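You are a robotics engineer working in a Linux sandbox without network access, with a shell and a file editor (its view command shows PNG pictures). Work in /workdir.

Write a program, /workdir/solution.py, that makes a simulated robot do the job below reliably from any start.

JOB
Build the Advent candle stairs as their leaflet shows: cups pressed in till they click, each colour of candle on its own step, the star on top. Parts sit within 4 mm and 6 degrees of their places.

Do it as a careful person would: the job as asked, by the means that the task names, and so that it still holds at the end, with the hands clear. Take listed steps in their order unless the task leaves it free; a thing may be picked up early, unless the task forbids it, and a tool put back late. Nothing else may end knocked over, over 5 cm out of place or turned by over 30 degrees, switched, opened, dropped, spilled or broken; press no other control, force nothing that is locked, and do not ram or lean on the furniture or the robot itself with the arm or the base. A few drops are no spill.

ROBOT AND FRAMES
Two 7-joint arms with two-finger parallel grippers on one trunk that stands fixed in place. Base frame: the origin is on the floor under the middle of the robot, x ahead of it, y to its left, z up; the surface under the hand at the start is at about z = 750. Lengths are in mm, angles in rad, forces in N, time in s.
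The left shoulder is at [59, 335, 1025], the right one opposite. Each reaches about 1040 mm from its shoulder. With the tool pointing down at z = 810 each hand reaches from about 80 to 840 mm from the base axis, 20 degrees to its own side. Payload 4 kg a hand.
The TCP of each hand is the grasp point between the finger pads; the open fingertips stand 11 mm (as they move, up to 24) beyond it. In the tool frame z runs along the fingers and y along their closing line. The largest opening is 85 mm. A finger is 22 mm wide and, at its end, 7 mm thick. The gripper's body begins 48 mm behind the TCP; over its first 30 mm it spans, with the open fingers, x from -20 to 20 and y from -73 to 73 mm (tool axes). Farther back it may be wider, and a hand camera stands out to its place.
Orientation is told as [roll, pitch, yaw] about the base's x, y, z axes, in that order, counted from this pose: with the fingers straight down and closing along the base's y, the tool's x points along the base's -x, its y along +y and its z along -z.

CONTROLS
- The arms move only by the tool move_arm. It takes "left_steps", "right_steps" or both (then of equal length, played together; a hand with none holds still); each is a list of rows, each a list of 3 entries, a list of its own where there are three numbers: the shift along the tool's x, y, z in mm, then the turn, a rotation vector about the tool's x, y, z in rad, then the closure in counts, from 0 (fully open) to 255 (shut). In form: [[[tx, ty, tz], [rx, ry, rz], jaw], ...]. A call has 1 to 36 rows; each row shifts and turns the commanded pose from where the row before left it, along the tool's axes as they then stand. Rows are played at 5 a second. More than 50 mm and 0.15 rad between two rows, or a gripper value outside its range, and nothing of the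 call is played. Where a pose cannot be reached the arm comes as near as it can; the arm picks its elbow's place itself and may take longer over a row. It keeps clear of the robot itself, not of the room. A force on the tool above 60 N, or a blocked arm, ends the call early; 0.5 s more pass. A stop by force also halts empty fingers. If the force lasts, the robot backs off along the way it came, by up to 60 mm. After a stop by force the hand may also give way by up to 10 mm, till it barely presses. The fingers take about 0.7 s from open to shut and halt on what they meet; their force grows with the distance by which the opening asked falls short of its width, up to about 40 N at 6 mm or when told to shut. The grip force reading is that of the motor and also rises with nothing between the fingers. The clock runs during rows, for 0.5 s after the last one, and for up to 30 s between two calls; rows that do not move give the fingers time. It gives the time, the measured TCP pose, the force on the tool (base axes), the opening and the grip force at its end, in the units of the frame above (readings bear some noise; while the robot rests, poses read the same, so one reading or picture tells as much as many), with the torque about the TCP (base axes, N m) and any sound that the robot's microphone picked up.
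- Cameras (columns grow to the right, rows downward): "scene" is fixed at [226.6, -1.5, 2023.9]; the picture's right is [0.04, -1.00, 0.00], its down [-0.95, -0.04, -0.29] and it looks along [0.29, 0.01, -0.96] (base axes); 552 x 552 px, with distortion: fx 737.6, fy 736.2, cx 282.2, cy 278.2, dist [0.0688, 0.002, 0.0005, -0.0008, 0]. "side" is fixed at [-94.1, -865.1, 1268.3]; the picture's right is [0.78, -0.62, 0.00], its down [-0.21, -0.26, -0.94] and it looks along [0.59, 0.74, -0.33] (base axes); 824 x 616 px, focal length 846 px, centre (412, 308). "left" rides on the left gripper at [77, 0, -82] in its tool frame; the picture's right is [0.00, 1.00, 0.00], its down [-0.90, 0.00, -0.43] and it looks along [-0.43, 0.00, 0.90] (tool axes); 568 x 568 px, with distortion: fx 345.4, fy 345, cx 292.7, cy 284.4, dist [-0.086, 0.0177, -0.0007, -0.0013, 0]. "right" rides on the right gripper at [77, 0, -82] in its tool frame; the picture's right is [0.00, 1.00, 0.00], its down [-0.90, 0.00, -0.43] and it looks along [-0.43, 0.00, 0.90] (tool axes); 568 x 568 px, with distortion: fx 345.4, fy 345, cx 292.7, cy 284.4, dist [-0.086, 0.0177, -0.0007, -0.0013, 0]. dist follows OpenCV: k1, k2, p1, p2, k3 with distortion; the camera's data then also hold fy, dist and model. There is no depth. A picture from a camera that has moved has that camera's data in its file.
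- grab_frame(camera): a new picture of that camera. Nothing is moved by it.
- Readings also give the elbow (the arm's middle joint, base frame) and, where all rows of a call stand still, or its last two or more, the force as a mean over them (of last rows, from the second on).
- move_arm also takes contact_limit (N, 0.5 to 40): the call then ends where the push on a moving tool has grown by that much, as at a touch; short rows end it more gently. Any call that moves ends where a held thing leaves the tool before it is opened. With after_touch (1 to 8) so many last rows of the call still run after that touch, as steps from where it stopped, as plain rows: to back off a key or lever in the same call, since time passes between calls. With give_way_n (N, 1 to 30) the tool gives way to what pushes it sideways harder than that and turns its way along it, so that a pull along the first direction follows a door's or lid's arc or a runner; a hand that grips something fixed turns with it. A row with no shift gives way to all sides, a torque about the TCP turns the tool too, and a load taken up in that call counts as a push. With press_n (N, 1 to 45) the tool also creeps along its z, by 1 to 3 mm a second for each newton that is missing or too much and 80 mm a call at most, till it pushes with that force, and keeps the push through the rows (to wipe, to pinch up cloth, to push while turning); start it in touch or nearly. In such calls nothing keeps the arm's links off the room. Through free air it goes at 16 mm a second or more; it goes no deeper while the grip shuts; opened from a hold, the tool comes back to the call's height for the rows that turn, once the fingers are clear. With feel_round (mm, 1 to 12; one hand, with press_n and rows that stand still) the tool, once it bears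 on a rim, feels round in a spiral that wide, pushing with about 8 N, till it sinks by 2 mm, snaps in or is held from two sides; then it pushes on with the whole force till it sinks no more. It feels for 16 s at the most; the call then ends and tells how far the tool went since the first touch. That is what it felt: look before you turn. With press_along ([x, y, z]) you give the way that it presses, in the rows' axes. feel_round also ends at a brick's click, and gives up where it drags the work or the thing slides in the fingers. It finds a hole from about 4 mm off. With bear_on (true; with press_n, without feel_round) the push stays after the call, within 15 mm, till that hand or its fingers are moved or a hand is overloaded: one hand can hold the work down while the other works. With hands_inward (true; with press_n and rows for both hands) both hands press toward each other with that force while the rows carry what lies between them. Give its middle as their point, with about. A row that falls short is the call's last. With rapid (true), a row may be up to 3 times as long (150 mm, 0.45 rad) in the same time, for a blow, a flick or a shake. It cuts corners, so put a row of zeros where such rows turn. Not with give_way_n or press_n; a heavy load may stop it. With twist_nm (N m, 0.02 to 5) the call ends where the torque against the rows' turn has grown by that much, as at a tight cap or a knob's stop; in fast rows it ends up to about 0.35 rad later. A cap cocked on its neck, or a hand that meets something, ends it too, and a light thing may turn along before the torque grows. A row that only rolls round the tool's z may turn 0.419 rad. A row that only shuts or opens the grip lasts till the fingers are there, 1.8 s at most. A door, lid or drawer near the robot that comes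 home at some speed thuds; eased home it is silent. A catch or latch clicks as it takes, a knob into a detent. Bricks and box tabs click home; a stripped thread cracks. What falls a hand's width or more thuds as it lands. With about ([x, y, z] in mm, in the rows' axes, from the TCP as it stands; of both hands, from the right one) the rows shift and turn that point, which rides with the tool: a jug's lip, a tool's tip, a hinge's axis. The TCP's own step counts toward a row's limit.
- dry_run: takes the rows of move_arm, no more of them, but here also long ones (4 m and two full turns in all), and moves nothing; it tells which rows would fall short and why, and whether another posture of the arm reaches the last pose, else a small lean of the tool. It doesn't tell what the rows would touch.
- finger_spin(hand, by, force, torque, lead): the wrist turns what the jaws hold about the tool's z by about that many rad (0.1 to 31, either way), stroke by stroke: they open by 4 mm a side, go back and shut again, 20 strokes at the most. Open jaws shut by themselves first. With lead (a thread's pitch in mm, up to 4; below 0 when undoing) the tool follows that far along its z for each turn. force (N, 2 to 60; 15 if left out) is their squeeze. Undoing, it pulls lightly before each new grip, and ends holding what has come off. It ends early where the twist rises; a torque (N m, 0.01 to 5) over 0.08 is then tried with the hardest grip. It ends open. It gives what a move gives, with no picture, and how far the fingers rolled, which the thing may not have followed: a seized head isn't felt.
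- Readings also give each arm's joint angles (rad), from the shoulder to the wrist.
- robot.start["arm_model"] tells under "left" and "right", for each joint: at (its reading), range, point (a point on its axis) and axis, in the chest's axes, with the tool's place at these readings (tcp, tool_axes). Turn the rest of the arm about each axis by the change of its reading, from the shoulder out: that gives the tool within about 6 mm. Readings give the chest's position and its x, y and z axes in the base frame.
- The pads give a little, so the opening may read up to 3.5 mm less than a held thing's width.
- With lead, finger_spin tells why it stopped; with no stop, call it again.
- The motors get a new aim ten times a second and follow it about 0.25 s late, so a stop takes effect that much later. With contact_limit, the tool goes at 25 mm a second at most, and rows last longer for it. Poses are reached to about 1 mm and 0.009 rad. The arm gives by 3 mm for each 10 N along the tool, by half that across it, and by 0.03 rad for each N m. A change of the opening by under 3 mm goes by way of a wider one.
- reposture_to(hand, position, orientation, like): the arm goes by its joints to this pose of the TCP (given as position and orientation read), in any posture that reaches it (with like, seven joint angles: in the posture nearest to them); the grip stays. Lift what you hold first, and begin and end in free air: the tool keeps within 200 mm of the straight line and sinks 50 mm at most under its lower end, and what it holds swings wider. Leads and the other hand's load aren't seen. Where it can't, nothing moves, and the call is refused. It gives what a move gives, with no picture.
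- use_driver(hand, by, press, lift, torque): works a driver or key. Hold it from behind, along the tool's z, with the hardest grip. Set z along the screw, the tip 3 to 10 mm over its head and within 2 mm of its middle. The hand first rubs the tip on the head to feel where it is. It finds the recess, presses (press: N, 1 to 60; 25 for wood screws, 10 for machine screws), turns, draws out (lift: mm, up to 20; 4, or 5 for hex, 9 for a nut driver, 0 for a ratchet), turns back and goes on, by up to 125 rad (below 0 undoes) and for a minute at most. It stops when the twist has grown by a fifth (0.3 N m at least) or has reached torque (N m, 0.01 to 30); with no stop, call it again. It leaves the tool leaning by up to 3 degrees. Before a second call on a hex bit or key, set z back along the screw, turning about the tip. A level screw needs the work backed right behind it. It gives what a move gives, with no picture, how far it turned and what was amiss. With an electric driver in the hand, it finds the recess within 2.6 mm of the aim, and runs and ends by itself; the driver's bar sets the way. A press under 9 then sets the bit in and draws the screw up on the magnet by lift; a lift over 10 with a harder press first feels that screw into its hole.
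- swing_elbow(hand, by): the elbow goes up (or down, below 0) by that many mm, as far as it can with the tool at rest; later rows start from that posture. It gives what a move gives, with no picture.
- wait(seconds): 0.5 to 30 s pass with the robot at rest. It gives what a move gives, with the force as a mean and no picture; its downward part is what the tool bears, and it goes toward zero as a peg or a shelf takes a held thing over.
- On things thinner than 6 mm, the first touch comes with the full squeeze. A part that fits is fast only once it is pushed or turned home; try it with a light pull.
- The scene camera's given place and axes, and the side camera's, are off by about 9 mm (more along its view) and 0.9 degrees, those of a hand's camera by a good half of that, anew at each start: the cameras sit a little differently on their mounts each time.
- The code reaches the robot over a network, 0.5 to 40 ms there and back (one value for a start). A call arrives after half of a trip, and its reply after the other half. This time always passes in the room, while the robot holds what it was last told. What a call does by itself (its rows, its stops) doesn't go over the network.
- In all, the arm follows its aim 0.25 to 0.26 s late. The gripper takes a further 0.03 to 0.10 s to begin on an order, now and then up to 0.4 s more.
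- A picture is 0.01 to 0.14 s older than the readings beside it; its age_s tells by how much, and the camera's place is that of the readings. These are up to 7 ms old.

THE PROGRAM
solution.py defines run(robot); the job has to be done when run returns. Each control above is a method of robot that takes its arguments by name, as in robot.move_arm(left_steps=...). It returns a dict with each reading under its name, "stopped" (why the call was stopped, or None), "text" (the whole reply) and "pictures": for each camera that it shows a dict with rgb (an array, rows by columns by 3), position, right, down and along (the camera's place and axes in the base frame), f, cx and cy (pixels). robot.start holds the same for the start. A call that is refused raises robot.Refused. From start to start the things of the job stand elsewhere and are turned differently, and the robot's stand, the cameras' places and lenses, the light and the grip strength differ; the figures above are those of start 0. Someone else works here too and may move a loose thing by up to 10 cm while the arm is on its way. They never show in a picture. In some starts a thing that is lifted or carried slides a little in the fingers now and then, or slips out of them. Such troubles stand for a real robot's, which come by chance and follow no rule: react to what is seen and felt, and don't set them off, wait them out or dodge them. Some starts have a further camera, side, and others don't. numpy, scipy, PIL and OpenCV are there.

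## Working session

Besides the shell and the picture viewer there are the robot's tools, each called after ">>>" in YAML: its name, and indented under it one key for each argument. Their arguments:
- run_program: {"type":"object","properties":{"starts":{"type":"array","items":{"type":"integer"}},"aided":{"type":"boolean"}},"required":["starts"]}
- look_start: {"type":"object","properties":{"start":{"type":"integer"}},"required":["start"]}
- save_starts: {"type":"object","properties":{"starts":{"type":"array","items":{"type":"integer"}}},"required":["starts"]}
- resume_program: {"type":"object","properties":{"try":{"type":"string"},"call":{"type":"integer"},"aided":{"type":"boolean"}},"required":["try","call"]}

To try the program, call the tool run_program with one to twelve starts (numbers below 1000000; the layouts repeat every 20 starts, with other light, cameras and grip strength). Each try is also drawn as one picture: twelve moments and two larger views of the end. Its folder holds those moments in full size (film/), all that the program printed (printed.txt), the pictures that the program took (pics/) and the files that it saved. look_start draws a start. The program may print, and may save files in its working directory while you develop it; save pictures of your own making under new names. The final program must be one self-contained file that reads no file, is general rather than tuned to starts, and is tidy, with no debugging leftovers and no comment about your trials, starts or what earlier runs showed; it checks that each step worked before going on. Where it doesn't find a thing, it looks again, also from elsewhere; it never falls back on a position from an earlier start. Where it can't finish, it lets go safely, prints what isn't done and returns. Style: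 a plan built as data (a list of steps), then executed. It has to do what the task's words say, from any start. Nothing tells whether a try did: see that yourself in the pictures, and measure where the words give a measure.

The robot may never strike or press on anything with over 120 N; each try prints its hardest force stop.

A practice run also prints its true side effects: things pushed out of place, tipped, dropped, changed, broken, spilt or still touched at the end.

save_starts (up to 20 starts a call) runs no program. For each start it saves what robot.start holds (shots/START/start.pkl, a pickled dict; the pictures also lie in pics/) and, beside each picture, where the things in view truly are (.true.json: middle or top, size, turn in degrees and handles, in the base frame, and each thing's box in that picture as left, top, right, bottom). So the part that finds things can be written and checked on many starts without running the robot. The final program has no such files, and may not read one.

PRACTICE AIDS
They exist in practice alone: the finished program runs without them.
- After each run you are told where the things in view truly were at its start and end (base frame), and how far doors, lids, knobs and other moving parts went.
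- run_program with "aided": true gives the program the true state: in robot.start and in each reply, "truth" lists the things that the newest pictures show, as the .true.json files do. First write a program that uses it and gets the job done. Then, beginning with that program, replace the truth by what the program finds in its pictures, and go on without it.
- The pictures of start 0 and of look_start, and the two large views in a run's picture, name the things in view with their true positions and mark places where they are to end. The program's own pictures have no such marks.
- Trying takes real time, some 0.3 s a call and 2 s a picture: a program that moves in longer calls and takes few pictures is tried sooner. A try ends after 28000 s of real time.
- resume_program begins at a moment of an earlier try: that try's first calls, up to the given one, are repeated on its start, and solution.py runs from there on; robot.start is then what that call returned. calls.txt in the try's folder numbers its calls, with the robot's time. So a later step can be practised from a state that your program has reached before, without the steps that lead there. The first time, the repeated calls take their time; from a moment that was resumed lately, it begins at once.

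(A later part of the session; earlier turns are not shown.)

View /workdir/my/t.png

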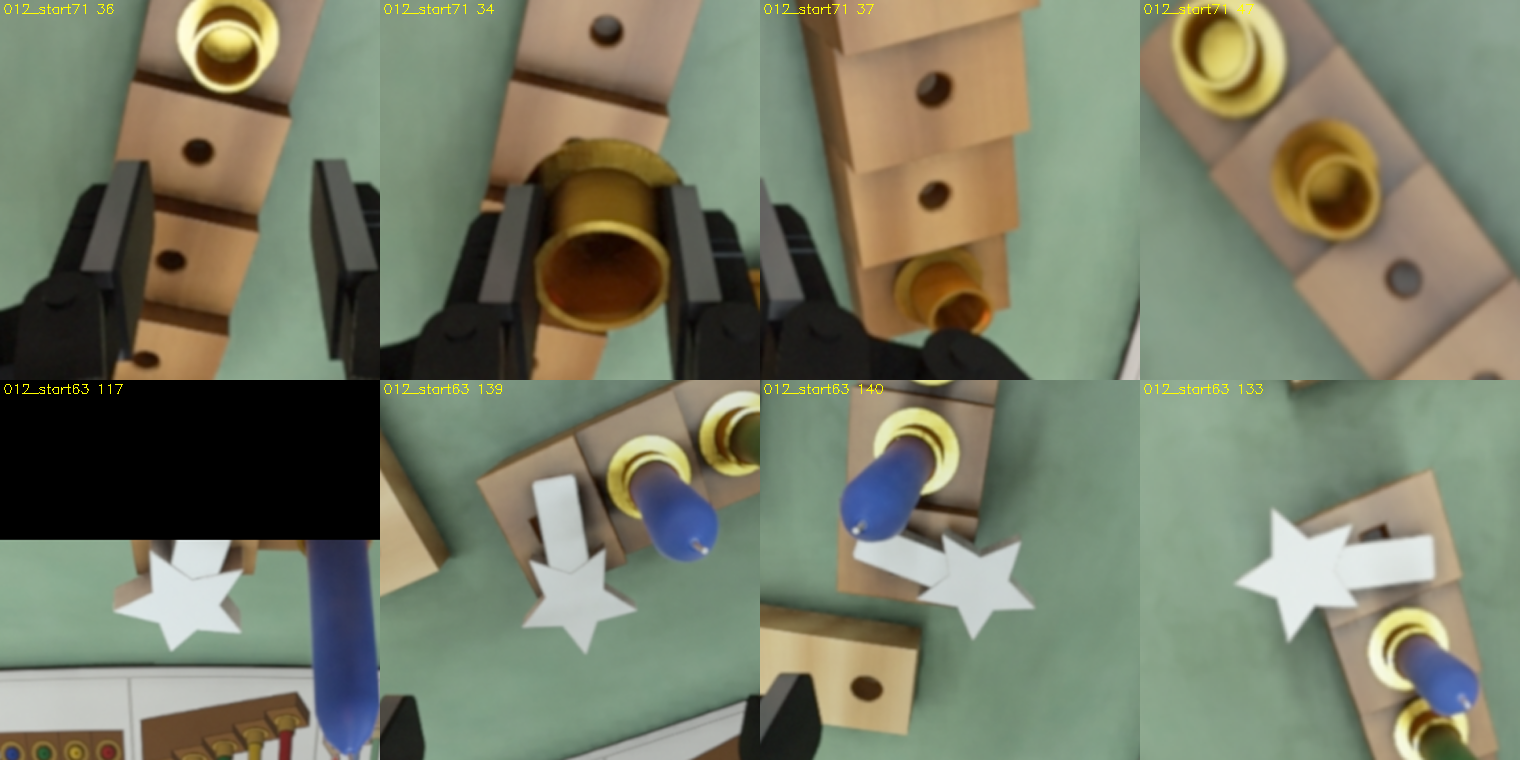

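```bash
cd /workdir; ls; ls src my; wc -l src/*; cat src/a_geom.py
```

```text
__pycache__
my
pics
runs
shots
solution.py
src
start0
my:
base.py
build.sh
cal.pkl
dev.py
drop.py
ed.py
final_v1.py
lg.sh
mkres.py
mont.py
off.py
resume.py
scenes0.png
scenes1.png
scenes2.png
scenes3.png
scenes4.png
sheet.py
show.py
t.png
t.py
t2.png
t2.py
which.py

src:
a_geom.py
b_view.py
c_find.py
d_scene.py
e_arm.py
f_plan.py
g_job.py
  332 src/a_geom.py
  274 src/b_view.py
  285 src/c_find.py
  114 src/d_scene.py
  167 src/e_arm.py
  222 src/f_plan.py
  429 src/g_job.py
 1823 total
"""Builds the Advent candle stairs: four cups, four coloured candles, then the star.

Everything is located with the hand cameras, by fitting known shapes to the edges in the
pictures. Lengths are in mm, angles in rad, and a pose is a 4 x 4 matrix in the base frame.
"""
import copy
import itertools
from collections import Counter, namedtuple
from functools import cached_property, lru_cache

import cv2
import numpy as np
from scipy.optimize import least_squares
from scipy.spatial import ConvexHull
from scipy.spatial.transform import Rotation

# The leaflet's steps in their order: (part, colour, step of the holder counted from the lowest).
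PLAN = [
    ("cup", None, 0),
    ("cup", None, 1),
    ("cup", None, 2),
    ("cup", None, 3),
    ("candle", "red", 0),
    ("candle", "yellow", 1),
    ("candle", "green", 2),
    ("candle", "blue", 3),
    ("star", None, 4),
]

TABLE = 750.0
UP = np.array([0.0, 0.0, 1.0])


# ---------------------------------------------------------------- poses

def turn(vector):
    return cv2.Rodrigues(np.asarray(vector, float))[0]


def turn_vector(matrix):
    return Rotation.from_matrix(matrix).as_rotvec()


def pose(place=(0, 0, 0), axes=None):
    result = np.eye(4)
    result[:3, 3] = place
    if axes is not None:
        result[:3, :3] = axes
    return result


def upright(x, y, yaw=0.0, z=TABLE):
    return pose((x, y, z), turn([0, 0, yaw]))


def inverse(frame):
    return pose(-frame[:3, :3].T @ frame[:3, 3], frame[:3, :3].T)


def apply(frame, points):
    return np.asarray(points, float) @ frame[:3, :3].T + frame[:3, 3]


def shifted(frame, shift):
    return pose(frame[:3, 3] + shift, frame[:3, :3])


def nudged(frame, change, pivot=(0, 0, 0)):
    """The frame shifted by change[:3] and turned by change[3:] about pivot, in its parent's axes."""
    spin, centre = turn(change[3:]), apply(frame, pivot)
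    return pose(centre + change[:3] + spin @ (frame[:3, 3] - centre), spin @ frame[:3, :3])


def unit(vectors):
    vectors = np.asarray(vectors, float)
    return vectors / (np.linalg.norm(vectors, axis=-1, keepdims=True) + 1e-12)


def angle(a, b):
    return float(np.arccos(np.clip(unit(a) @ unit(b), -1, 1)))


def swing(a, b):
    """The smallest turn that takes direction a to direction b, as a rotation vector."""
    return unit(np.cross(a, b)) * angle(a, b)


def yaw_of(frame):
    return float(np.arctan2(frame[1, 0], frame[0, 0]))


def wrapped(value):
    return (value + np.pi) % (2 * np.pi) - np.pi


# ---------------------------------------------------------------- shapes

def box(xs, ys, zs):
    return np.array(list(itertools.product(xs, ys, zs)), float)


def ring(radius, z, count=16, x=0.0):
    around = np.arange(count) * 2 * np.pi / count
    return np.c_[x + radius * np.cos(around), radius * np.sin(around), np.full(count, float(z))]


def lathe(*profile):
    return np.vstack([ring(radius, z) for radius, z in profile])


def rectangle(x, length, width, z):
    return np.array([[x + a * length / 2, b * width / 2, z] for a, b in ((-1, -1), (1, -1), (1, 1), (-1, 1))])


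def line(a, b, spacing):
    """Points along an edge, each followed by the edge's direction; the corners are left out."""
    length = np.linalg.norm(b - a)
    count = max(1, round(length / spacing))
    margin = min(0.25, 1.5 / length)
    share = margin + (1 - 2 * margin) * (np.arange(count)[:, None] + 0.5) / count
    return np.c_[a + share * (b - a), np.tile(unit(b - a), (count, 1))]


def outline(corners, spacing):
    return np.vstack([line(a, b, spacing) for a, b in zip(corners, np.roll(corners, -1, 0))])


def prism(bottom, top, spacing):
    sides = [line(a, b, spacing) for a, b in zip(bottom, top)]
    return np.vstack([outline(bottom, spacing), outline(top, spacing)] + sides)


def circle(radius, z, count, x=0.0):
    points = ring(radius, z, count, x)
    return np.c_[points, unit(np.cross(UP, points - [x, 0, z]))]


class Shape:
    """A union of convex solids, with its sharp edges and the (radius, z) profiles of its round faces."""

    def __init__(self, solids, edges=(), profiles=()):
        self.solids = solids
        self.planes = [np.unique(ConvexHull(solid).equations.round(5), axis=0) for solid in solids]
        self.edges = np.vstack(edges) if len(edges) else np.zeros((0, 6))
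        corners = np.vstack(solids)
        self.middle = (corners.min(0) + corners.max(0)) / 2
        self.radius = np.linalg.norm(corners - self.middle, axis=1).max()
        flanks, bends = [np.zeros((0, 3))], [np.zeros((0, 8))]
        for profile in profiles:
            slopes = [(r1 - r0) / (z1 - z0) for (r0, z0), (r1, z1) in zip(profile, profile[1:])]
            for start, end, slope in zip(profile, profile[1:], slopes):
                points = line(np.r_[start, 0.0], np.r_[end, 0.0], 0.8 if slope else 2.0)
                flanks.append(np.c_[points[:, :2], np.full(len(points), slope)])
            for (radius, z), below, above in zip(profile[1:], slopes, slopes[1:]):
                bends.append(np.c_[circle(radius, z, 48), np.tile([below, above], (48, 1))])
        self.flanks, self.bends = np.vstack(flanks), np.vstack(bends)

    def contour(self, eye):
        """Edge points and directions, with the limbs of the round faces as seen from eye."""
        rays = eye - self.bends[:, :3]
        facing = (rays[:, :2] * unit(self.bends[:, :2])).sum(1)[:, None] - self.bends[:, 6:] * rays[:, 2:]
        parts = [self.edges, self.bends[facing.prod(1) < 0, :6]]
        radius, z, slope = self.flanks.T
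        cosine = (radius + slope * (eye[2] - z)) / (np.hypot(eye[0], eye[1]) + 1e-9)
        radius, z, slope, cosine = (values[np.abs(cosine) < 0.98] for values in (radius, z, slope, cosine))
        for side in (-1, 1):
            around = np.arctan2(eye[1], eye[0]) + side * np.arccos(cosine)
            points = np.c_[radius * np.cos(around), radius * np.sin(around), z]
            normals = np.c_[np.cos(around), np.sin(around), -slope]
            parts.append(np.c_[points, unit(np.cross(normals, eye - points))])
        return np.vstack(parts)

    def hides(self, points, eye, grown):
        """Which of the points the shape, grown by that much, covers when seen from eye."""
        hidden = np.zeros(len(points), bool)
        for planes in self.planes:
            near = points @ planes[:, :3].T + planes[:, 3] - grown
            far = planes[:, :3] @ eye + planes[:, 3] - grown
            with np.errstate(divide="ignore", invalid="ignore"):
                crossing = near / (near - far)
            enter = np.where(near > 0, np.where(far > 0, np.inf, crossing), 0).max(1)
            leave = np.where((near <= 0) & (far > 0), crossing, 1).min(1)
            hidden |= enter < leave
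        return hidden

    def distance(self, points):
        """A lower bound of each point's distance from the shape, below zero inside it."""
        return np.min([(points @ planes[:, :3].T + planes[:, 3]).max(1) for planes in self.planes], 0)


def block_shape(length, width, height, marks):
    bottom, top = rectangle(0, length, width, 0), rectangle(0, length, width, height)
    return Shape([np.vstack([bottom, top])], [prism(bottom, top, 5)] + marks)


STEPS = [(48.0 * (index - 2), 24.0 + 12 * index) for index in range(5)]


def holder_shape():
    solids, edges = [], [outline(rectangle(0, 240, 64, 0), 6)]
    for index, (x, z) in enumerate(STEPS):
        solids.append(box((x - 24, 120), (-32, 32), (0, z)))
        edges.append(outline(rectangle(x, 48, 64, z), 3))
        edges.append(circle(6.7, z, 12, x) if index < 4 else outline(rectangle(x, 22.4, 14.4, z), 4))
    return Shape(solids, edges)


def star_shape():
    around = np.arange(10) * np.pi / 5
    reach = np.where(np.arange(10) % 2, 14.3, 30.0)
    front, back = (np.c_[reach * np.sin(around), np.full(10, y), 58 + reach * np.cos(around)] for y in (-6, 6))
    pieces = [[k, (k + 1) % 10, (k + 5) % 10, k - 1] for k in range(0, 10, 2)] + [[1, 3, 5, 7, 9]]
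    foot, neck = rectangle(0, 18, 10, 0.5), rectangle(0, 18, 10, 46)
    return Shape([np.vstack([front[piece], back[piece]]) for piece in pieces] + [np.vstack([foot - UP / 2, neck])],
                 [prism(front, back, 2.5), prism(foot, neck, 2.5)])


def leaflet_shape():
    face = np.array([[-210, 0, 0], [210, 0, 0], [210, 134, 265], [-210, 134, 265]], float)
    return Shape([np.vstack([face, box((-210, 210), (193,), (0,))])], [outline(face, 8)])


WAX = [(10, 0), (10, 86), (6.6, 95), (2, 100)]
SHAPES = {
    "holder": holder_shape(),
    "cup block": block_shape(216, 56, 22, [circle(6.8, 22, 12, x) for x in (-78, -26, 26, 78)]),
    "candle block": block_shape(170, 60, 30, []),
    "star block": block_shape(140, 72, 30, [circle(11.5, 30, 16, 40), outline(rectangle(-40, 14, 22, 30), 4)]),
    "leaflet": leaflet_shape(),
    "cup": Shape([lathe((5, 0), (5, 13)), lathe((13, 12), (19, 14.7), (19, 16.2)), lathe((13, 14), (13, 36))],
                 [circle(5, 0, 12), circle(19, 16.2, 48), circle(19, 14.7, 24), circle(13, 16.5, 24),
                  circle(13, 36, 48), circle(11.4, 36, 32)],
                 [[(5, 0), (5, 12)], [(13, 16), (13, 36)]]),
    "candle": Shape([lathe(*WAX)], [circle(10, 0, 40)], [WAX]),
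    "star": star_shape(),
}


def fingertip(opening):
    """How far the fingertips stand beyond the TCP."""
    return 24.0 - 13.0 * ((opening / 2 - 5) / 37.7) ** 2


def gripper_solids(opening, tip):
    """The fingers, their links and the palm, in the tool frame."""
    half = opening / 2
    solids = [box((-17, 17), (-22, 22), (-80, -54)), lathe((39, -72), (39, -140))]
    for side in (-1, 1):
        def link(*sections):
            return np.vstack([box((-x, x), (side * y0, side * y1), (z,)) for x, y0, y1, z in sections])
        solids.append(link((11, half, half + 7, tip), (11, half, half + 7, tip - 38)))
        solids.append(link((8, half + 6, half + 13, tip - 12), (9, half + 2, half + 17, tip - 38)))
        solids.append(link((12, half + 1, half + 17, tip - 36), (16, half + 1, half + 31, tip - 50)))
        solids.append(link((20, half + 1, half + 31, tip - 50), (20, 5, 68, -80), (20, 5, 68, -95)))
    return solids


@lru_cache(maxsize=None)
def gripper_in_view(opening):
    """The gripper as it hides things from its camera; the bevelled fingertips hide a little less."""
    return Shape(gripper_solids(opening, fingertip(opening) - 3))


def skin(solids, spacing):
    """Points spread over the surfaces of convex solids."""
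    points = []
    for solid in solids:
        for corners in solid[ConvexHull(solid).simplices]:
            count = int(np.linalg.norm(corners - np.roll(corners, 1, 0), axis=1).max() / spacing) + 1
            shares = [(a, b, count - a - b) for a in range(count + 1) for b in range(count + 1 - a)]
            points.append(np.array(shares) / count @ corners)
    points = np.vstack(solids + points)
    return points[np.unique((points / spacing).round(), axis=0, return_index=True)[1]]


@lru_cache(maxsize=None)
def hand_skin(*openings):
    """Points on the gripper at these openings, on its camera and on the wrist, in the tool frame."""
    grippers = [gripper_solids(opening, fingertip(opening)) for opening in openings]
    fingers = [solid for solids in grippers for solid in solids[2::4]]
    camera, housing = box((40, 112), (-22, 22), (-128, -70)), box((0, 90), (-50, 50), (-190, -140))
    wrist = lathe((48, -140), (50, -360))
    return np.vstack([skin(fingers, 5), skin(grippers[-1] + [camera], 11), skin([housing, wrist], 20)])


@lru_cache(maxsize=None)
def part_skin(kind):
    return skin(SHAPES[kind].solids, 6)


class Thing:
    """A shape at a pose; seat names the socket that a part stands in."""

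    def __init__(self, kind, frame, colour=None, seat=None, shape=None):
        self.kind, self.pose, self.colour, self.seat = kind, frame, colour, seat
        self.shape = shape or SHAPES[kind]

    @property
    def middle(self):
        return apply(self.pose, self.shape.middle)

    @property
    def tilt(self):
        return angle(self.pose[:3, 2], UP)

    def at(self, frame):
        return Thing(self.kind, frame, self.colour, self.seat, self.shape)

    def distance(self, points):
        return self.shape.distance(apply(inverse(self.pose), points))


# A place for a part: the part's pose in it, in the fixture's frame, and how deep it sits.
Socket = namedtuple("Socket", "fixture kind index place depth")
SOCKETS = (
    [Socket("holder", "cup", i, (x, 0, z - 12, 0), 12) for i, (x, z) in enumerate(STEPS[:4])]
    + [Socket("holder", "candle", i, (x, 0, z + 4, 0), 20) for i, (x, z) in enumerate(STEPS[:4])]
    + [Socket("holder", "star", 4, (96, 0, 56, 0), 16)]
    + [Socket("cup block", "cup", i, (52 * i - 78, 0, 10, 0), 12) for i in range(4)]
    + [Socket("candle block", "candle", i, (55 * i - 55, 0, 8, 0), 22) for i in range(3)]
    + [Socket("star block", "candle", 0, (40, 0, 8, 0), 22)]
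    + [Socket("star block", "star", 0, (-40, 0, 14, np.pi / 2), 16)]
)


def holder_socket(kind, index):
    return next(socket for socket in SOCKETS if socket[:3] == ("holder", kind, index))


def seated_pose(socket, fixture):
    x, y, z, yaw = socket.place
    return fixture.pose @ upright(x, y, yaw, z)
```

```bash
cd /workdir; cat src/g_job.py
```

```text
# ---------------------------------------------------------------- the job

# Poses of the left hand as (x, y, z, yaw); the right hand takes their mirror images.
PARKED = (360, 590, 1100, 1.4)
SHOWING = (520, 0, 980, 1.45)
OVERVIEW = [(370, 300, 1120, 0.3), (370, 90, 1120, 0.0), (530, 200, 1100, 0.1)]
FURTHER_VIEWS = [(330, 500, 1100, 1.1), (560, 440, 1080, 1.6), (560, 40, 1080, 1.3), (330, 130, 1080, 2.2)]
VARIATIONS = [(0, 0, 0, 0), (30, -25, -25, 0.15), (-20, 25, -15, -0.15)]
ROUND_THE_HOLDER = [(-10, 60, 980, 0.0), (-50, 70, 930, 1.0), (-60, 70, 950, 2.0)]
# Offsets, across and along the fingers' closing line, at which a part is tried in its socket.
PROBES = [(0, 0), (0, 0), (2, 0), (-2, 0), (0, 1.5), (0, -1.5)]
TOUCH = 4.0
CLICK_FORCES = (16.0, 28.0, 38.0)
ATTEMPTS = 10


def describe(step):
    kind, colour, index = step
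    return f"{colour + ' ' if colour else ''}{kind} on step {index + 1}"


class Job:
    def __init__(self, robot):
        readings = dict(robot.start)
        self.robot, self.scene = robot, Scene()
        self.hands = [Hand(robot, name, readings) for name in ("left", "right")]
        self.calibrated, self.in_doubt = False, True
        self.offsets = itertools.cycle(np.array(VARIATIONS))

    # ------------------------------------------------------------ getting about

    def travel(self, hand, goal, opening=None):
        """Goes to the safe height above the goal; an empty hand takes the opening on its way."""
        points = body(opening or hand.opening, hand.load)
        path = route(self.scene, hand, hand.pose, goal, points)
        if path[0][2, 3] > hand.pose[2, 3] + 3:
            hand.move([shifted(hand.pose, min(24, path[0][2, 3] - hand.pose[2, 3]) * UP), path[0]], 22)
        if opening and not hand.load:
            hand.set_opening(opening)
        hand.move(path[1:])

    def park(self, hand):
        home = hand.station(*PARKED)
        if np.linalg.norm((hand.pose - home)[:3, 3]) > 15:
            self.travel(hand, home, WIDE)

    def other(self, hand):
        return next(other for other in self.hands if other is not hand)

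    def make_way_for(self, hand):
        self.park(self.other(hand))

    def back_off(self):
        """Brings both hands up and aside, in their usual posture."""
        for hand in sorted(self.hands, key=lambda hand: hand.pose[2, 3]):
            hand.play(rows_along(hand.pose, [raised(self.scene, hand.pose, body(hand.opening, hand.load))], hand.jaw, 20, 1))
            home = hand.station(*PARKED)
            if hand.reaches(route(self.scene, hand, hand.pose, home, body(hand.opening, hand.load))):
                self.park(hand)
            else:
                high = shifted(hand.pose, [min(0, 450 - hand.pose[0, 3]), 0, max(0, 1090 - hand.pose[2, 3])])
                hand.play(rows_along(hand.pose, [high], hand.jaw, 45, 1))
            hand.straighten(home)

    # ------------------------------------------------------------ looking

    def views_from(self, stations):
        """Pictures from the poses that stations(hand) gives, as far as they are in reach."""
        views = []
        for hand in self.hands:
            for goal in stations(hand):
                points = body(WIDE, hand.load)
                if (self.scene.crowding(apply(raised(self.scene, goal, points), points)) < 1
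                        and hand.reaches(route(self.scene, hand, hand.pose, goal, points))):
                    self.make_way_for(hand)
                    self.travel(hand, goal, WIDE)
                    views.append(hand.look())
            self.park(hand)
        return views

    def calibrate_cameras(self, views):
        """Finds out how the cameras sit on the hands, from views of the holder from all round."""
        def adjust(holder, views, reach):
            seen = [(view, tracked(holder, [view], [], reach, 8)) for view in views]
            seen = [(view, alone) for view, alone in seen if support(alone, [view]) > 0.5]
            if len({view.hand for view, _ in seen}) < 2:
                raise Trouble("the holder is not in view of both hands")
            good, alone = map(list, zip(*seen))
            return calibrate(good, calibrate(good, [holder], [], alone), [])[0], good

        for hand in self.hands:
            hand.mount = pose()
        found = [(find_fixture("holder", [view], [], 5), view) for view in views[1::len(OVERVIEW)] + views[2::len(OVERVIEW)]]
        found = [(support(holder, [view]), holder) for holder, view in found if holder]
        if not found:
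            raise Trouble("the holder is not in view")
        holder = max(found, key=lambda pair: pair[0])[1]
        holder = adjust(holder.at(upright(*holder.pose[:2, 3], yaw_of(holder.pose))), views, 24)[0]
        self.scene.leaflets = find_leaflets(views)
        x, y = holder.pose[:2, 3]
        close = self.views_from(lambda hand: [hand.station(x + dx, hand.side * y + dy, z, yaw)
                                              for dx, dy, z, yaw in ROUND_THE_HOLDER])
        holder, good = adjust(holder, views + close, 8)
        if sum(view in good and support(holder, [view]) > 0.5 for view in close) < len(close) - 1:
            raise Trouble("the views of the holder do not agree")
        self.scene.fixtures, self.scene.leaflets, self.calibrated = {"holder": holder}, [], True

    def survey(self, step):
        """Looks the table over, and from further places if a part is not seen."""
        self.back_off()
        offset = next(self.offsets)
        views = self.views_from(lambda hand: [hand.station(*station + offset) for station in OVERVIEW])
        if not self.calibrated:
            self.calibrate_cameras(views)
        held = [part for hand in self.hands for part in hand.held]
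        self.scene.read(views, held)
        if self.scene.missing(held) or "holder" not in self.scene.fixtures:
            views += self.views_from(lambda hand: [hand.station(*station + offset) for station in FURTHER_VIEWS])
            self.scene.read(views, held)
        for kind, colour in self.scene.missing(held).elements():
            self.examine(Thing(kind, pose(), colour), views)
        if not self.has_all_for(step):
            raise Trouble(f"what is needed for the {describe(step)} is not in view")
        self.in_doubt = False

    def examine(self, wanted, views):
        """Takes close looks at likely places, for a part that may lean on something."""
        for spot in self.scene.spots(wanted, views, 3):
            hand = self.hands[int(spot[1] < 0)]
            ring_round = [hand.station(spot[0] - 15 * np.cos(yaw), hand.side * spot[1] - 15 * np.sin(yaw), 0, yaw)
                          for yaw in (0.3, 1.3, 2.3, 3.3)]
            close = self.views_from(lambda other: ring_round if other is hand else [])
            known = self.scene.known()
            if len(close) > 1:
                part = max((find(wanted, spot, close, known) for find in (find_resting, find_leaning)),
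                           key=lambda part: likelihood(part, close, known))
                if likelihood(part, close, known) - 0.05 * self.scene.doubts(part) > CONVINCING:
                    self.scene.parts.append(part)
                    self.scene.clutter = find_clutter(views, self.scene.known())
                    return

    def see_again(self, hand, part):
        """Finds the part that the hand is heading for in a new picture."""
        views, scene = [hand.look()], self.scene
        if part.seat and not scene.follow(part.seat.fixture, views):
            raise Trouble(f"the {part.seat.fixture} is no longer there")
        others = scene.known(part)
        if part.seat:
            again = refined(part, views, others, [0.7, 0.7, 0.2, 0.015, 0.015, 0], (3, 2))
        else:
            again = searched(part, views, others, [part.pose], lattice((8, 1), (8, 1), (0, 1)) @ part.pose[:3, :3])[0]
            again = refined(again, views, others, [2, 2, 0, 0, 0, 0 if is_round(part.kind, part.tilt) else 0.1], (5, 3, 2))
        if (evidence if part.seat else likelihood)(again, views, others) < CONVINCING - 0.05:
            scene.refuted.append(part.middle)
            raise Trouble(f"the {part.kind} is not where it was seen")
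        part.pose = again.pose

    def see_load(self, hand, socket, adjust=True):
        """Checks the held part and the fixture below it in a new picture; tells whether the part is clear."""
        view, load = hand.look(), hand.load
        views = [view.relative_to(hand.pose)]
        others = [part.at(inverse(hand.pose) @ part.pose) for part in self.scene.parts]
        down = -UP @ hand.held[0].pose[:3, :3]
        kept = refined(load, views, others, [0.5, 0.4, 0.6, 0.008, 0.012, 0.004], (3, 2))
        slid = searched(load, views, others, [load.pose], np.arange(-8, 26, 0.4)[:, None] * down)[0]
        slid = refined(slid, views, others, [0.8, 0.4, 1.5, 0.008, 0.025, 0.004], (4, 3, 2))
        gain = support(slid, views, others, down) - support(kept, views, others, down)
        if np.linalg.norm(slid.middle - kept.middle) > 1.5 and gain > (0.12 if adjust else 0.2):
            hand.load = kept = slid
        elif adjust:
            hand.load = kept
        if socket and not self.scene.follow(socket.fixture, [view], hand.held):
            raise Trouble(f"the {socket.fixture} is no longer there")
        return support(kept, views, others) > CONVINCING

    def measure_load(self, hand):
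        """Shows the held part to the other hand's camera, to find out how it sits in the fingers."""
        onlooker, views = self.other(hand), []
        self.make_way_for(hand)
        self.travel(hand, hand.station(*SHOWING))
        for yaw in (-0.3, 0.1):
            goal = onlooker_pose(hand.held[0].middle, onlooker.side * yaw)
            if onlooker.reaches(route(self.scene, onlooker, onlooker.pose, goal, body(WIDE))):
                self.travel(onlooker, goal, WIDE)
                views.append(onlooker.look().relative_to(hand.pose))
        self.park(onlooker)
        load, fingers = hand.load, [Thing("gripper", pose(), shape=gripper_in_view(round(hand.opening, 1)))]
        frames = [nudged(load.pose, np.r_[0, 0, 0, 0, swivel, 0], (0, 0, hand.grip.height))
                  for swivel in lattice((1.0, 0.05))[:, 0]]
        shifts = (lattice((15, 1.5), (0, 1), (20, 1.5)) + [0, 0, 8]) @ load.pose[:3, :3]
        trials = [refined(trial, views, fingers, [3, 0.2, 3, 0.003, 0.08, 0.003], (5, 3, 2, 2))
                  for trial in [load, *searched(load, views, fingers, frames, shifts, keep=5)]]
        best = max(trials, key=lambda trial: support(trial, views, fingers))
        if support(best, views, fingers) > CONVINCING:
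            hand.load = best
        hand.sure_of_load = True

    # ------------------------------------------------------------ handling

    def plan_transfer(self, parts, sockets):
        """One of the parts with a way to move it, which is None if the fingers get round none of them."""
        for part in parts:
            planner = Planner(self.scene, self.hands, part)
            for goals in planner.goal_lists(sockets):
                for transfer in planner.transfers(goals, 12):
                    self.make_way_for(transfer.hand)
                    if transfer.hand.reaches(planner.path(transfer)):
                        return part, transfer
        return parts[0], None

    def plan_placing(self, hand, sockets):
        planner, points = Planner(self.scene, self.hands, hand.held[0]), body(hand.opening, hand.load)
        self.make_way_for(hand)
        for goals in planner.goal_lists(sockets):
            options = planner.placings(hand, hand.grip, hand.load.pose, goals)
            options.sort(key=lambda option: option[0] + 0.3 * abs(option[2] - hand.winding(hand.pose)))
            for _, goal, _ in options[:8]:
                tool = goal.pose @ inverse(hand.load.pose)
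                if hand.reaches([*route(self.scene, hand, hand.pose, tool, points), tool]):
                    return goal
        raise Trouble(f"there is no way to put the {hand.load.kind} down")

    def pick(self, part, transfer):
        """Grips a part; tells whether it did, or needs a new plan."""
        hand, grip, planned = transfer.hand, transfer.grip, part.pose

        def stance():
            return part.pose @ inverse(planned) @ transfer.stance

        def grasp():
            return stance() @ inverse(transfer.hold)

        aim = grasp()
        hand.tried.append(aim)
        self.travel(hand, aim, grip.opening)
        self.see_again(hand, part)
        if np.linalg.norm((grasp() - aim)[:3, 3]) > 8 or not hand.reaches([grasp()]):
            return False
        if hand.feel(shifted(grasp(), 3 * UP), TOUCH + 1, 12):
            raise Trouble(f"the hand met something on its way to the {part.kind}")
        self.see_again(hand, part)
        hand.settle(grasp(), (0, 0, fingertip(grip.width)))
        hold = inverse(hand.pose) @ stance()
        hand.work_fingers(SHUT)
        if not -4 < hand.opening - grip.width < 2.5:
            hand.work_fingers(grip.opening)
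            raise Trouble(f"the fingers did not close on the {part.kind} as they should")
        pinch, across = (0, 0, grip.height), hold[:3, :3] @ turn([0, 0, grip.roll])[:, 1]
        centring = np.r_[0, -apply(hold, pinch)[1], 0, swing(across, [0, 1, 0])]
        hand.load, hand.grip = Thing(part.kind, nudged(hold, centring, pinch), part.colour), grip
        hand.sure_of_load = part.kind != "star"
        self.scene.parts.remove(part)
        return True

    def release(self, hand):
        """Opens the fingers and lifts the hand clear; gives the part as it was left."""
        (part,), hand.load = hand.held, None
        self.scene.parts.append(part)
        hand.work_fingers(hand.grip.width + 10)
        hand.move([shifted(hand.pose, 15 * UP), raised(self.scene, hand.pose, body(hand.opening))], 22)
        return part

    def set_down(self, hand, goal):
        tool = goal.pose @ inverse(hand.load.pose)
        self.travel(hand, tool)
        self.see_load(hand, None, False)
        drop = apply(hand.pose @ hand.load.pose, part_skin(hand.load.kind))[:, 2].min() - TABLE
        if not hand.feel(shifted(hand.pose, (8 - drop) * UP), TOUCH, 12):
            hand.feel(shifted(hand.pose, -25 * UP), TOUCH - 1, 1.5)
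        self.release(hand)
        self.in_doubt = True

    def insert(self, hand, goal):
        """Brings the load into a socket and presses it home; tells whether it did, or needs a new plan."""
        socket = goal.socket

        def seat():
            return self.scene.seat(socket) @ upright(0, 0, goal.turn, 0)

        def tool_at(height, offset=(0, 0)):
            tool = seat() @ inverse(hand.load.pose)
            return shifted(tool, turn(lean_and_yaw(tool)[1] * UP) @ [*offset, height])

        def height():
            return hand.held[0].pose[2, 3] - seat()[2, 3]

        planned = tool_at(0)
        hand.tried.append(planned)
        if hand.sure_of_load:
            self.travel(hand, planned)
        if not (hand.sure_of_load and self.see_load(hand, socket)):
            self.measure_load(hand)
            self.travel(hand, planned)
            self.see_load(hand, socket, False)
        if (np.linalg.norm((tool_at(0) - planned)[:3]) > 8 or angle(tool_at(0)[:3, 2], planned[:3, 2]) > 0.1
                or not hand.reaches([tool_at(0)])):
            return False
        if hand.feel(tool_at(socket.depth + 6), TOUCH + 1, 12):
            raise Trouble(f"the {socket.kind} met something above the {socket.fixture}")
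        hand.heard_click = False
        for offset in PROBES:
            self.see_load(hand, socket, False)
            hand.settle(tool_at(socket.depth + 3, offset), hand.load.pose[:3, 3])
            hand.feel(shifted(hand.pose, -height() * UP), TOUCH, 1.5)
            if height() < socket.depth - 2.5 and self.press_home(hand, socket, height):
                break
            hand.move([shifted(hand.pose, (socket.depth + 6 - height()) * UP)], 6)
        else:
            hand.sure_of_load = False
            raise Trouble(f"the {socket.kind} does not go into the {socket.fixture}")
        part = self.release(hand)
        part.pose, part.seat = seat(), socket
        self.see_again(hand, part)
        return True

    def press_home(self, hand, socket, height):
        """Pushes a part that has entered its socket all the way in; a cup in the holder has to click."""
        def push(force):
            return hand.feel(shifted(hand.pose, -(max(height(), 0) + 4 + 0.8 * force) * UP), force, 1.5)

        if socket[:2] != ("holder", "cup"):
            return push(2 * TOUCH) and -6 < height() < socket.depth / 2
        for force in CLICK_FORCES:
            if not hand.heard_click:
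                push(force)
        if hand.heard_click:
            self.scene.clicked.add(socket)
        return hand.heard_click

    def shove(self, part):
        """Brings a part that the fingers cannot get round into the open."""
        for _, hand, start, way, on_top in [] if part.seat else Planner(self.scene, self.hands, part).shoves()[:12]:
            self.make_way_for(hand)
            if hand.reaches([*route(self.scene, hand, hand.pose, start, body(SHUT)), start, shifted(start, way)]):
                break
        else:
            raise Trouble(f"there is no way to take hold of the {part.kind}")
        hand.tried.append(start)
        self.travel(hand, start, SHUT)
        if hand.feel(shifted(start, 5 * UP), TOUCH + 1, 12):
            raise Trouble(f"the hand met something on its way to the {part.kind}")
        hand.settle(start, (0, 0, fingertip(SHUT)))
        if on_top:
            rows = hand.rest(6) + rows_along(start, [shifted(start, way)], hand.jaw, 4, 1) + hand.rest(2)
            hand.play(rows, press_n=TOUCH)
        else:
            hand.feel(shifted(start, way), TOUCH + 1, 3)
        self.in_doubt = True

    # ------------------------------------------------------------ the steps

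    def candidates(self, step):
        """The parts that could serve a step: the one in its socket, or else the free ones, from the low end on."""
        kind, colour, index = step
        parts = [part for part in self.scene.parts if (part.kind, part.colour) == (kind, colour)]
        inside = [part for part in parts if part.seat == holder_socket(kind, index)]
        free = [part for part in parts if part.seat not in self.scene.clicked]
        return inside or sorted(free, key=lambda part: part.middle @ self.scene.fixtures["holder"].pose[:3, 0])

    def is_done(self, step):
        kind, colour, index = step
        part = self.scene.part_in(holder_socket(kind, index))
        return (bool(part) and part.colour == colour and self.scene.is_home(part)
                and (kind != "cup" or part.seat in self.scene.clicked))

    def has_all_for(self, step):
        return "holder" in self.scene.fixtures and bool(self.candidates(step) or any(hand.load for hand in self.hands))

    def advance(self, step):
        """Does the next thing that brings a step nearer to being done."""
        socket = holder_socket(step[0], step[2])
        hand = next((hand for hand in self.hands if hand.load), None)
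        if hand:
            wanted = [socket] if (hand.load.kind, hand.load.colour) == step[:2] else []
            goal = self.plan_placing(hand, wanted + self.scene.free_sockets(hand.load.kind))
        else:
            part, transfer = self.plan_transfer(self.candidates(step), [socket, *self.scene.free_sockets(socket.kind)])
            if not transfer:
                return self.shove(part)
            if not self.pick(part, transfer):
                return
            hand, goal = transfer.hand, transfer.goal
            if part.seat == socket and socket.kind == "cup" and self.scene.is_home(part):
                hand.heard_click = False
                self.press_home(hand, socket, lambda: 0)
                self.scene.clicked.add(socket)
                self.release(hand).seat = socket
                return
        (self.insert if goal.socket else self.set_down)(hand, goal)

    def carry_out(self, step):
        """Works at a step until it is seen to be done; tells whether it is."""
        for _ in range(ATTEMPTS):
            try:
                if self.in_doubt or not self.has_all_for(step):
                    self.survey(step)
                if not self.is_done(step):
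                    self.advance(step)
                if self.is_done(step) and not self.in_doubt:
                    return True
            except (Trouble, self.robot.Refused) as trouble:
                print(f"{describe(step)}: {trouble}")
                self.in_doubt = True
        return False

    def let_go(self):
        """Puts down whatever is still held, and brings the hands clear."""
        for hand in self.hands:
            try:
                if hand.load:
                    self.set_down(hand, self.plan_placing(hand, []))
                self.park(hand)
            except (Trouble, self.robot.Refused) as trouble:
                print(f"clearing up: {trouble}")


def run(robot):
    job = Job(robot)
    finished = all(job.carry_out(step) for step in PLAN)
    if finished:
        job.in_doubt = True
        finished = all(job.carry_out(step) for step in PLAN)
    job.let_go()
    if finished:
        print("The candle stairs are built.")
    else:
        print("Not done:", ", ".join(describe(step) for step in PLAN if not job.is_done(step)) or "the last check")
```

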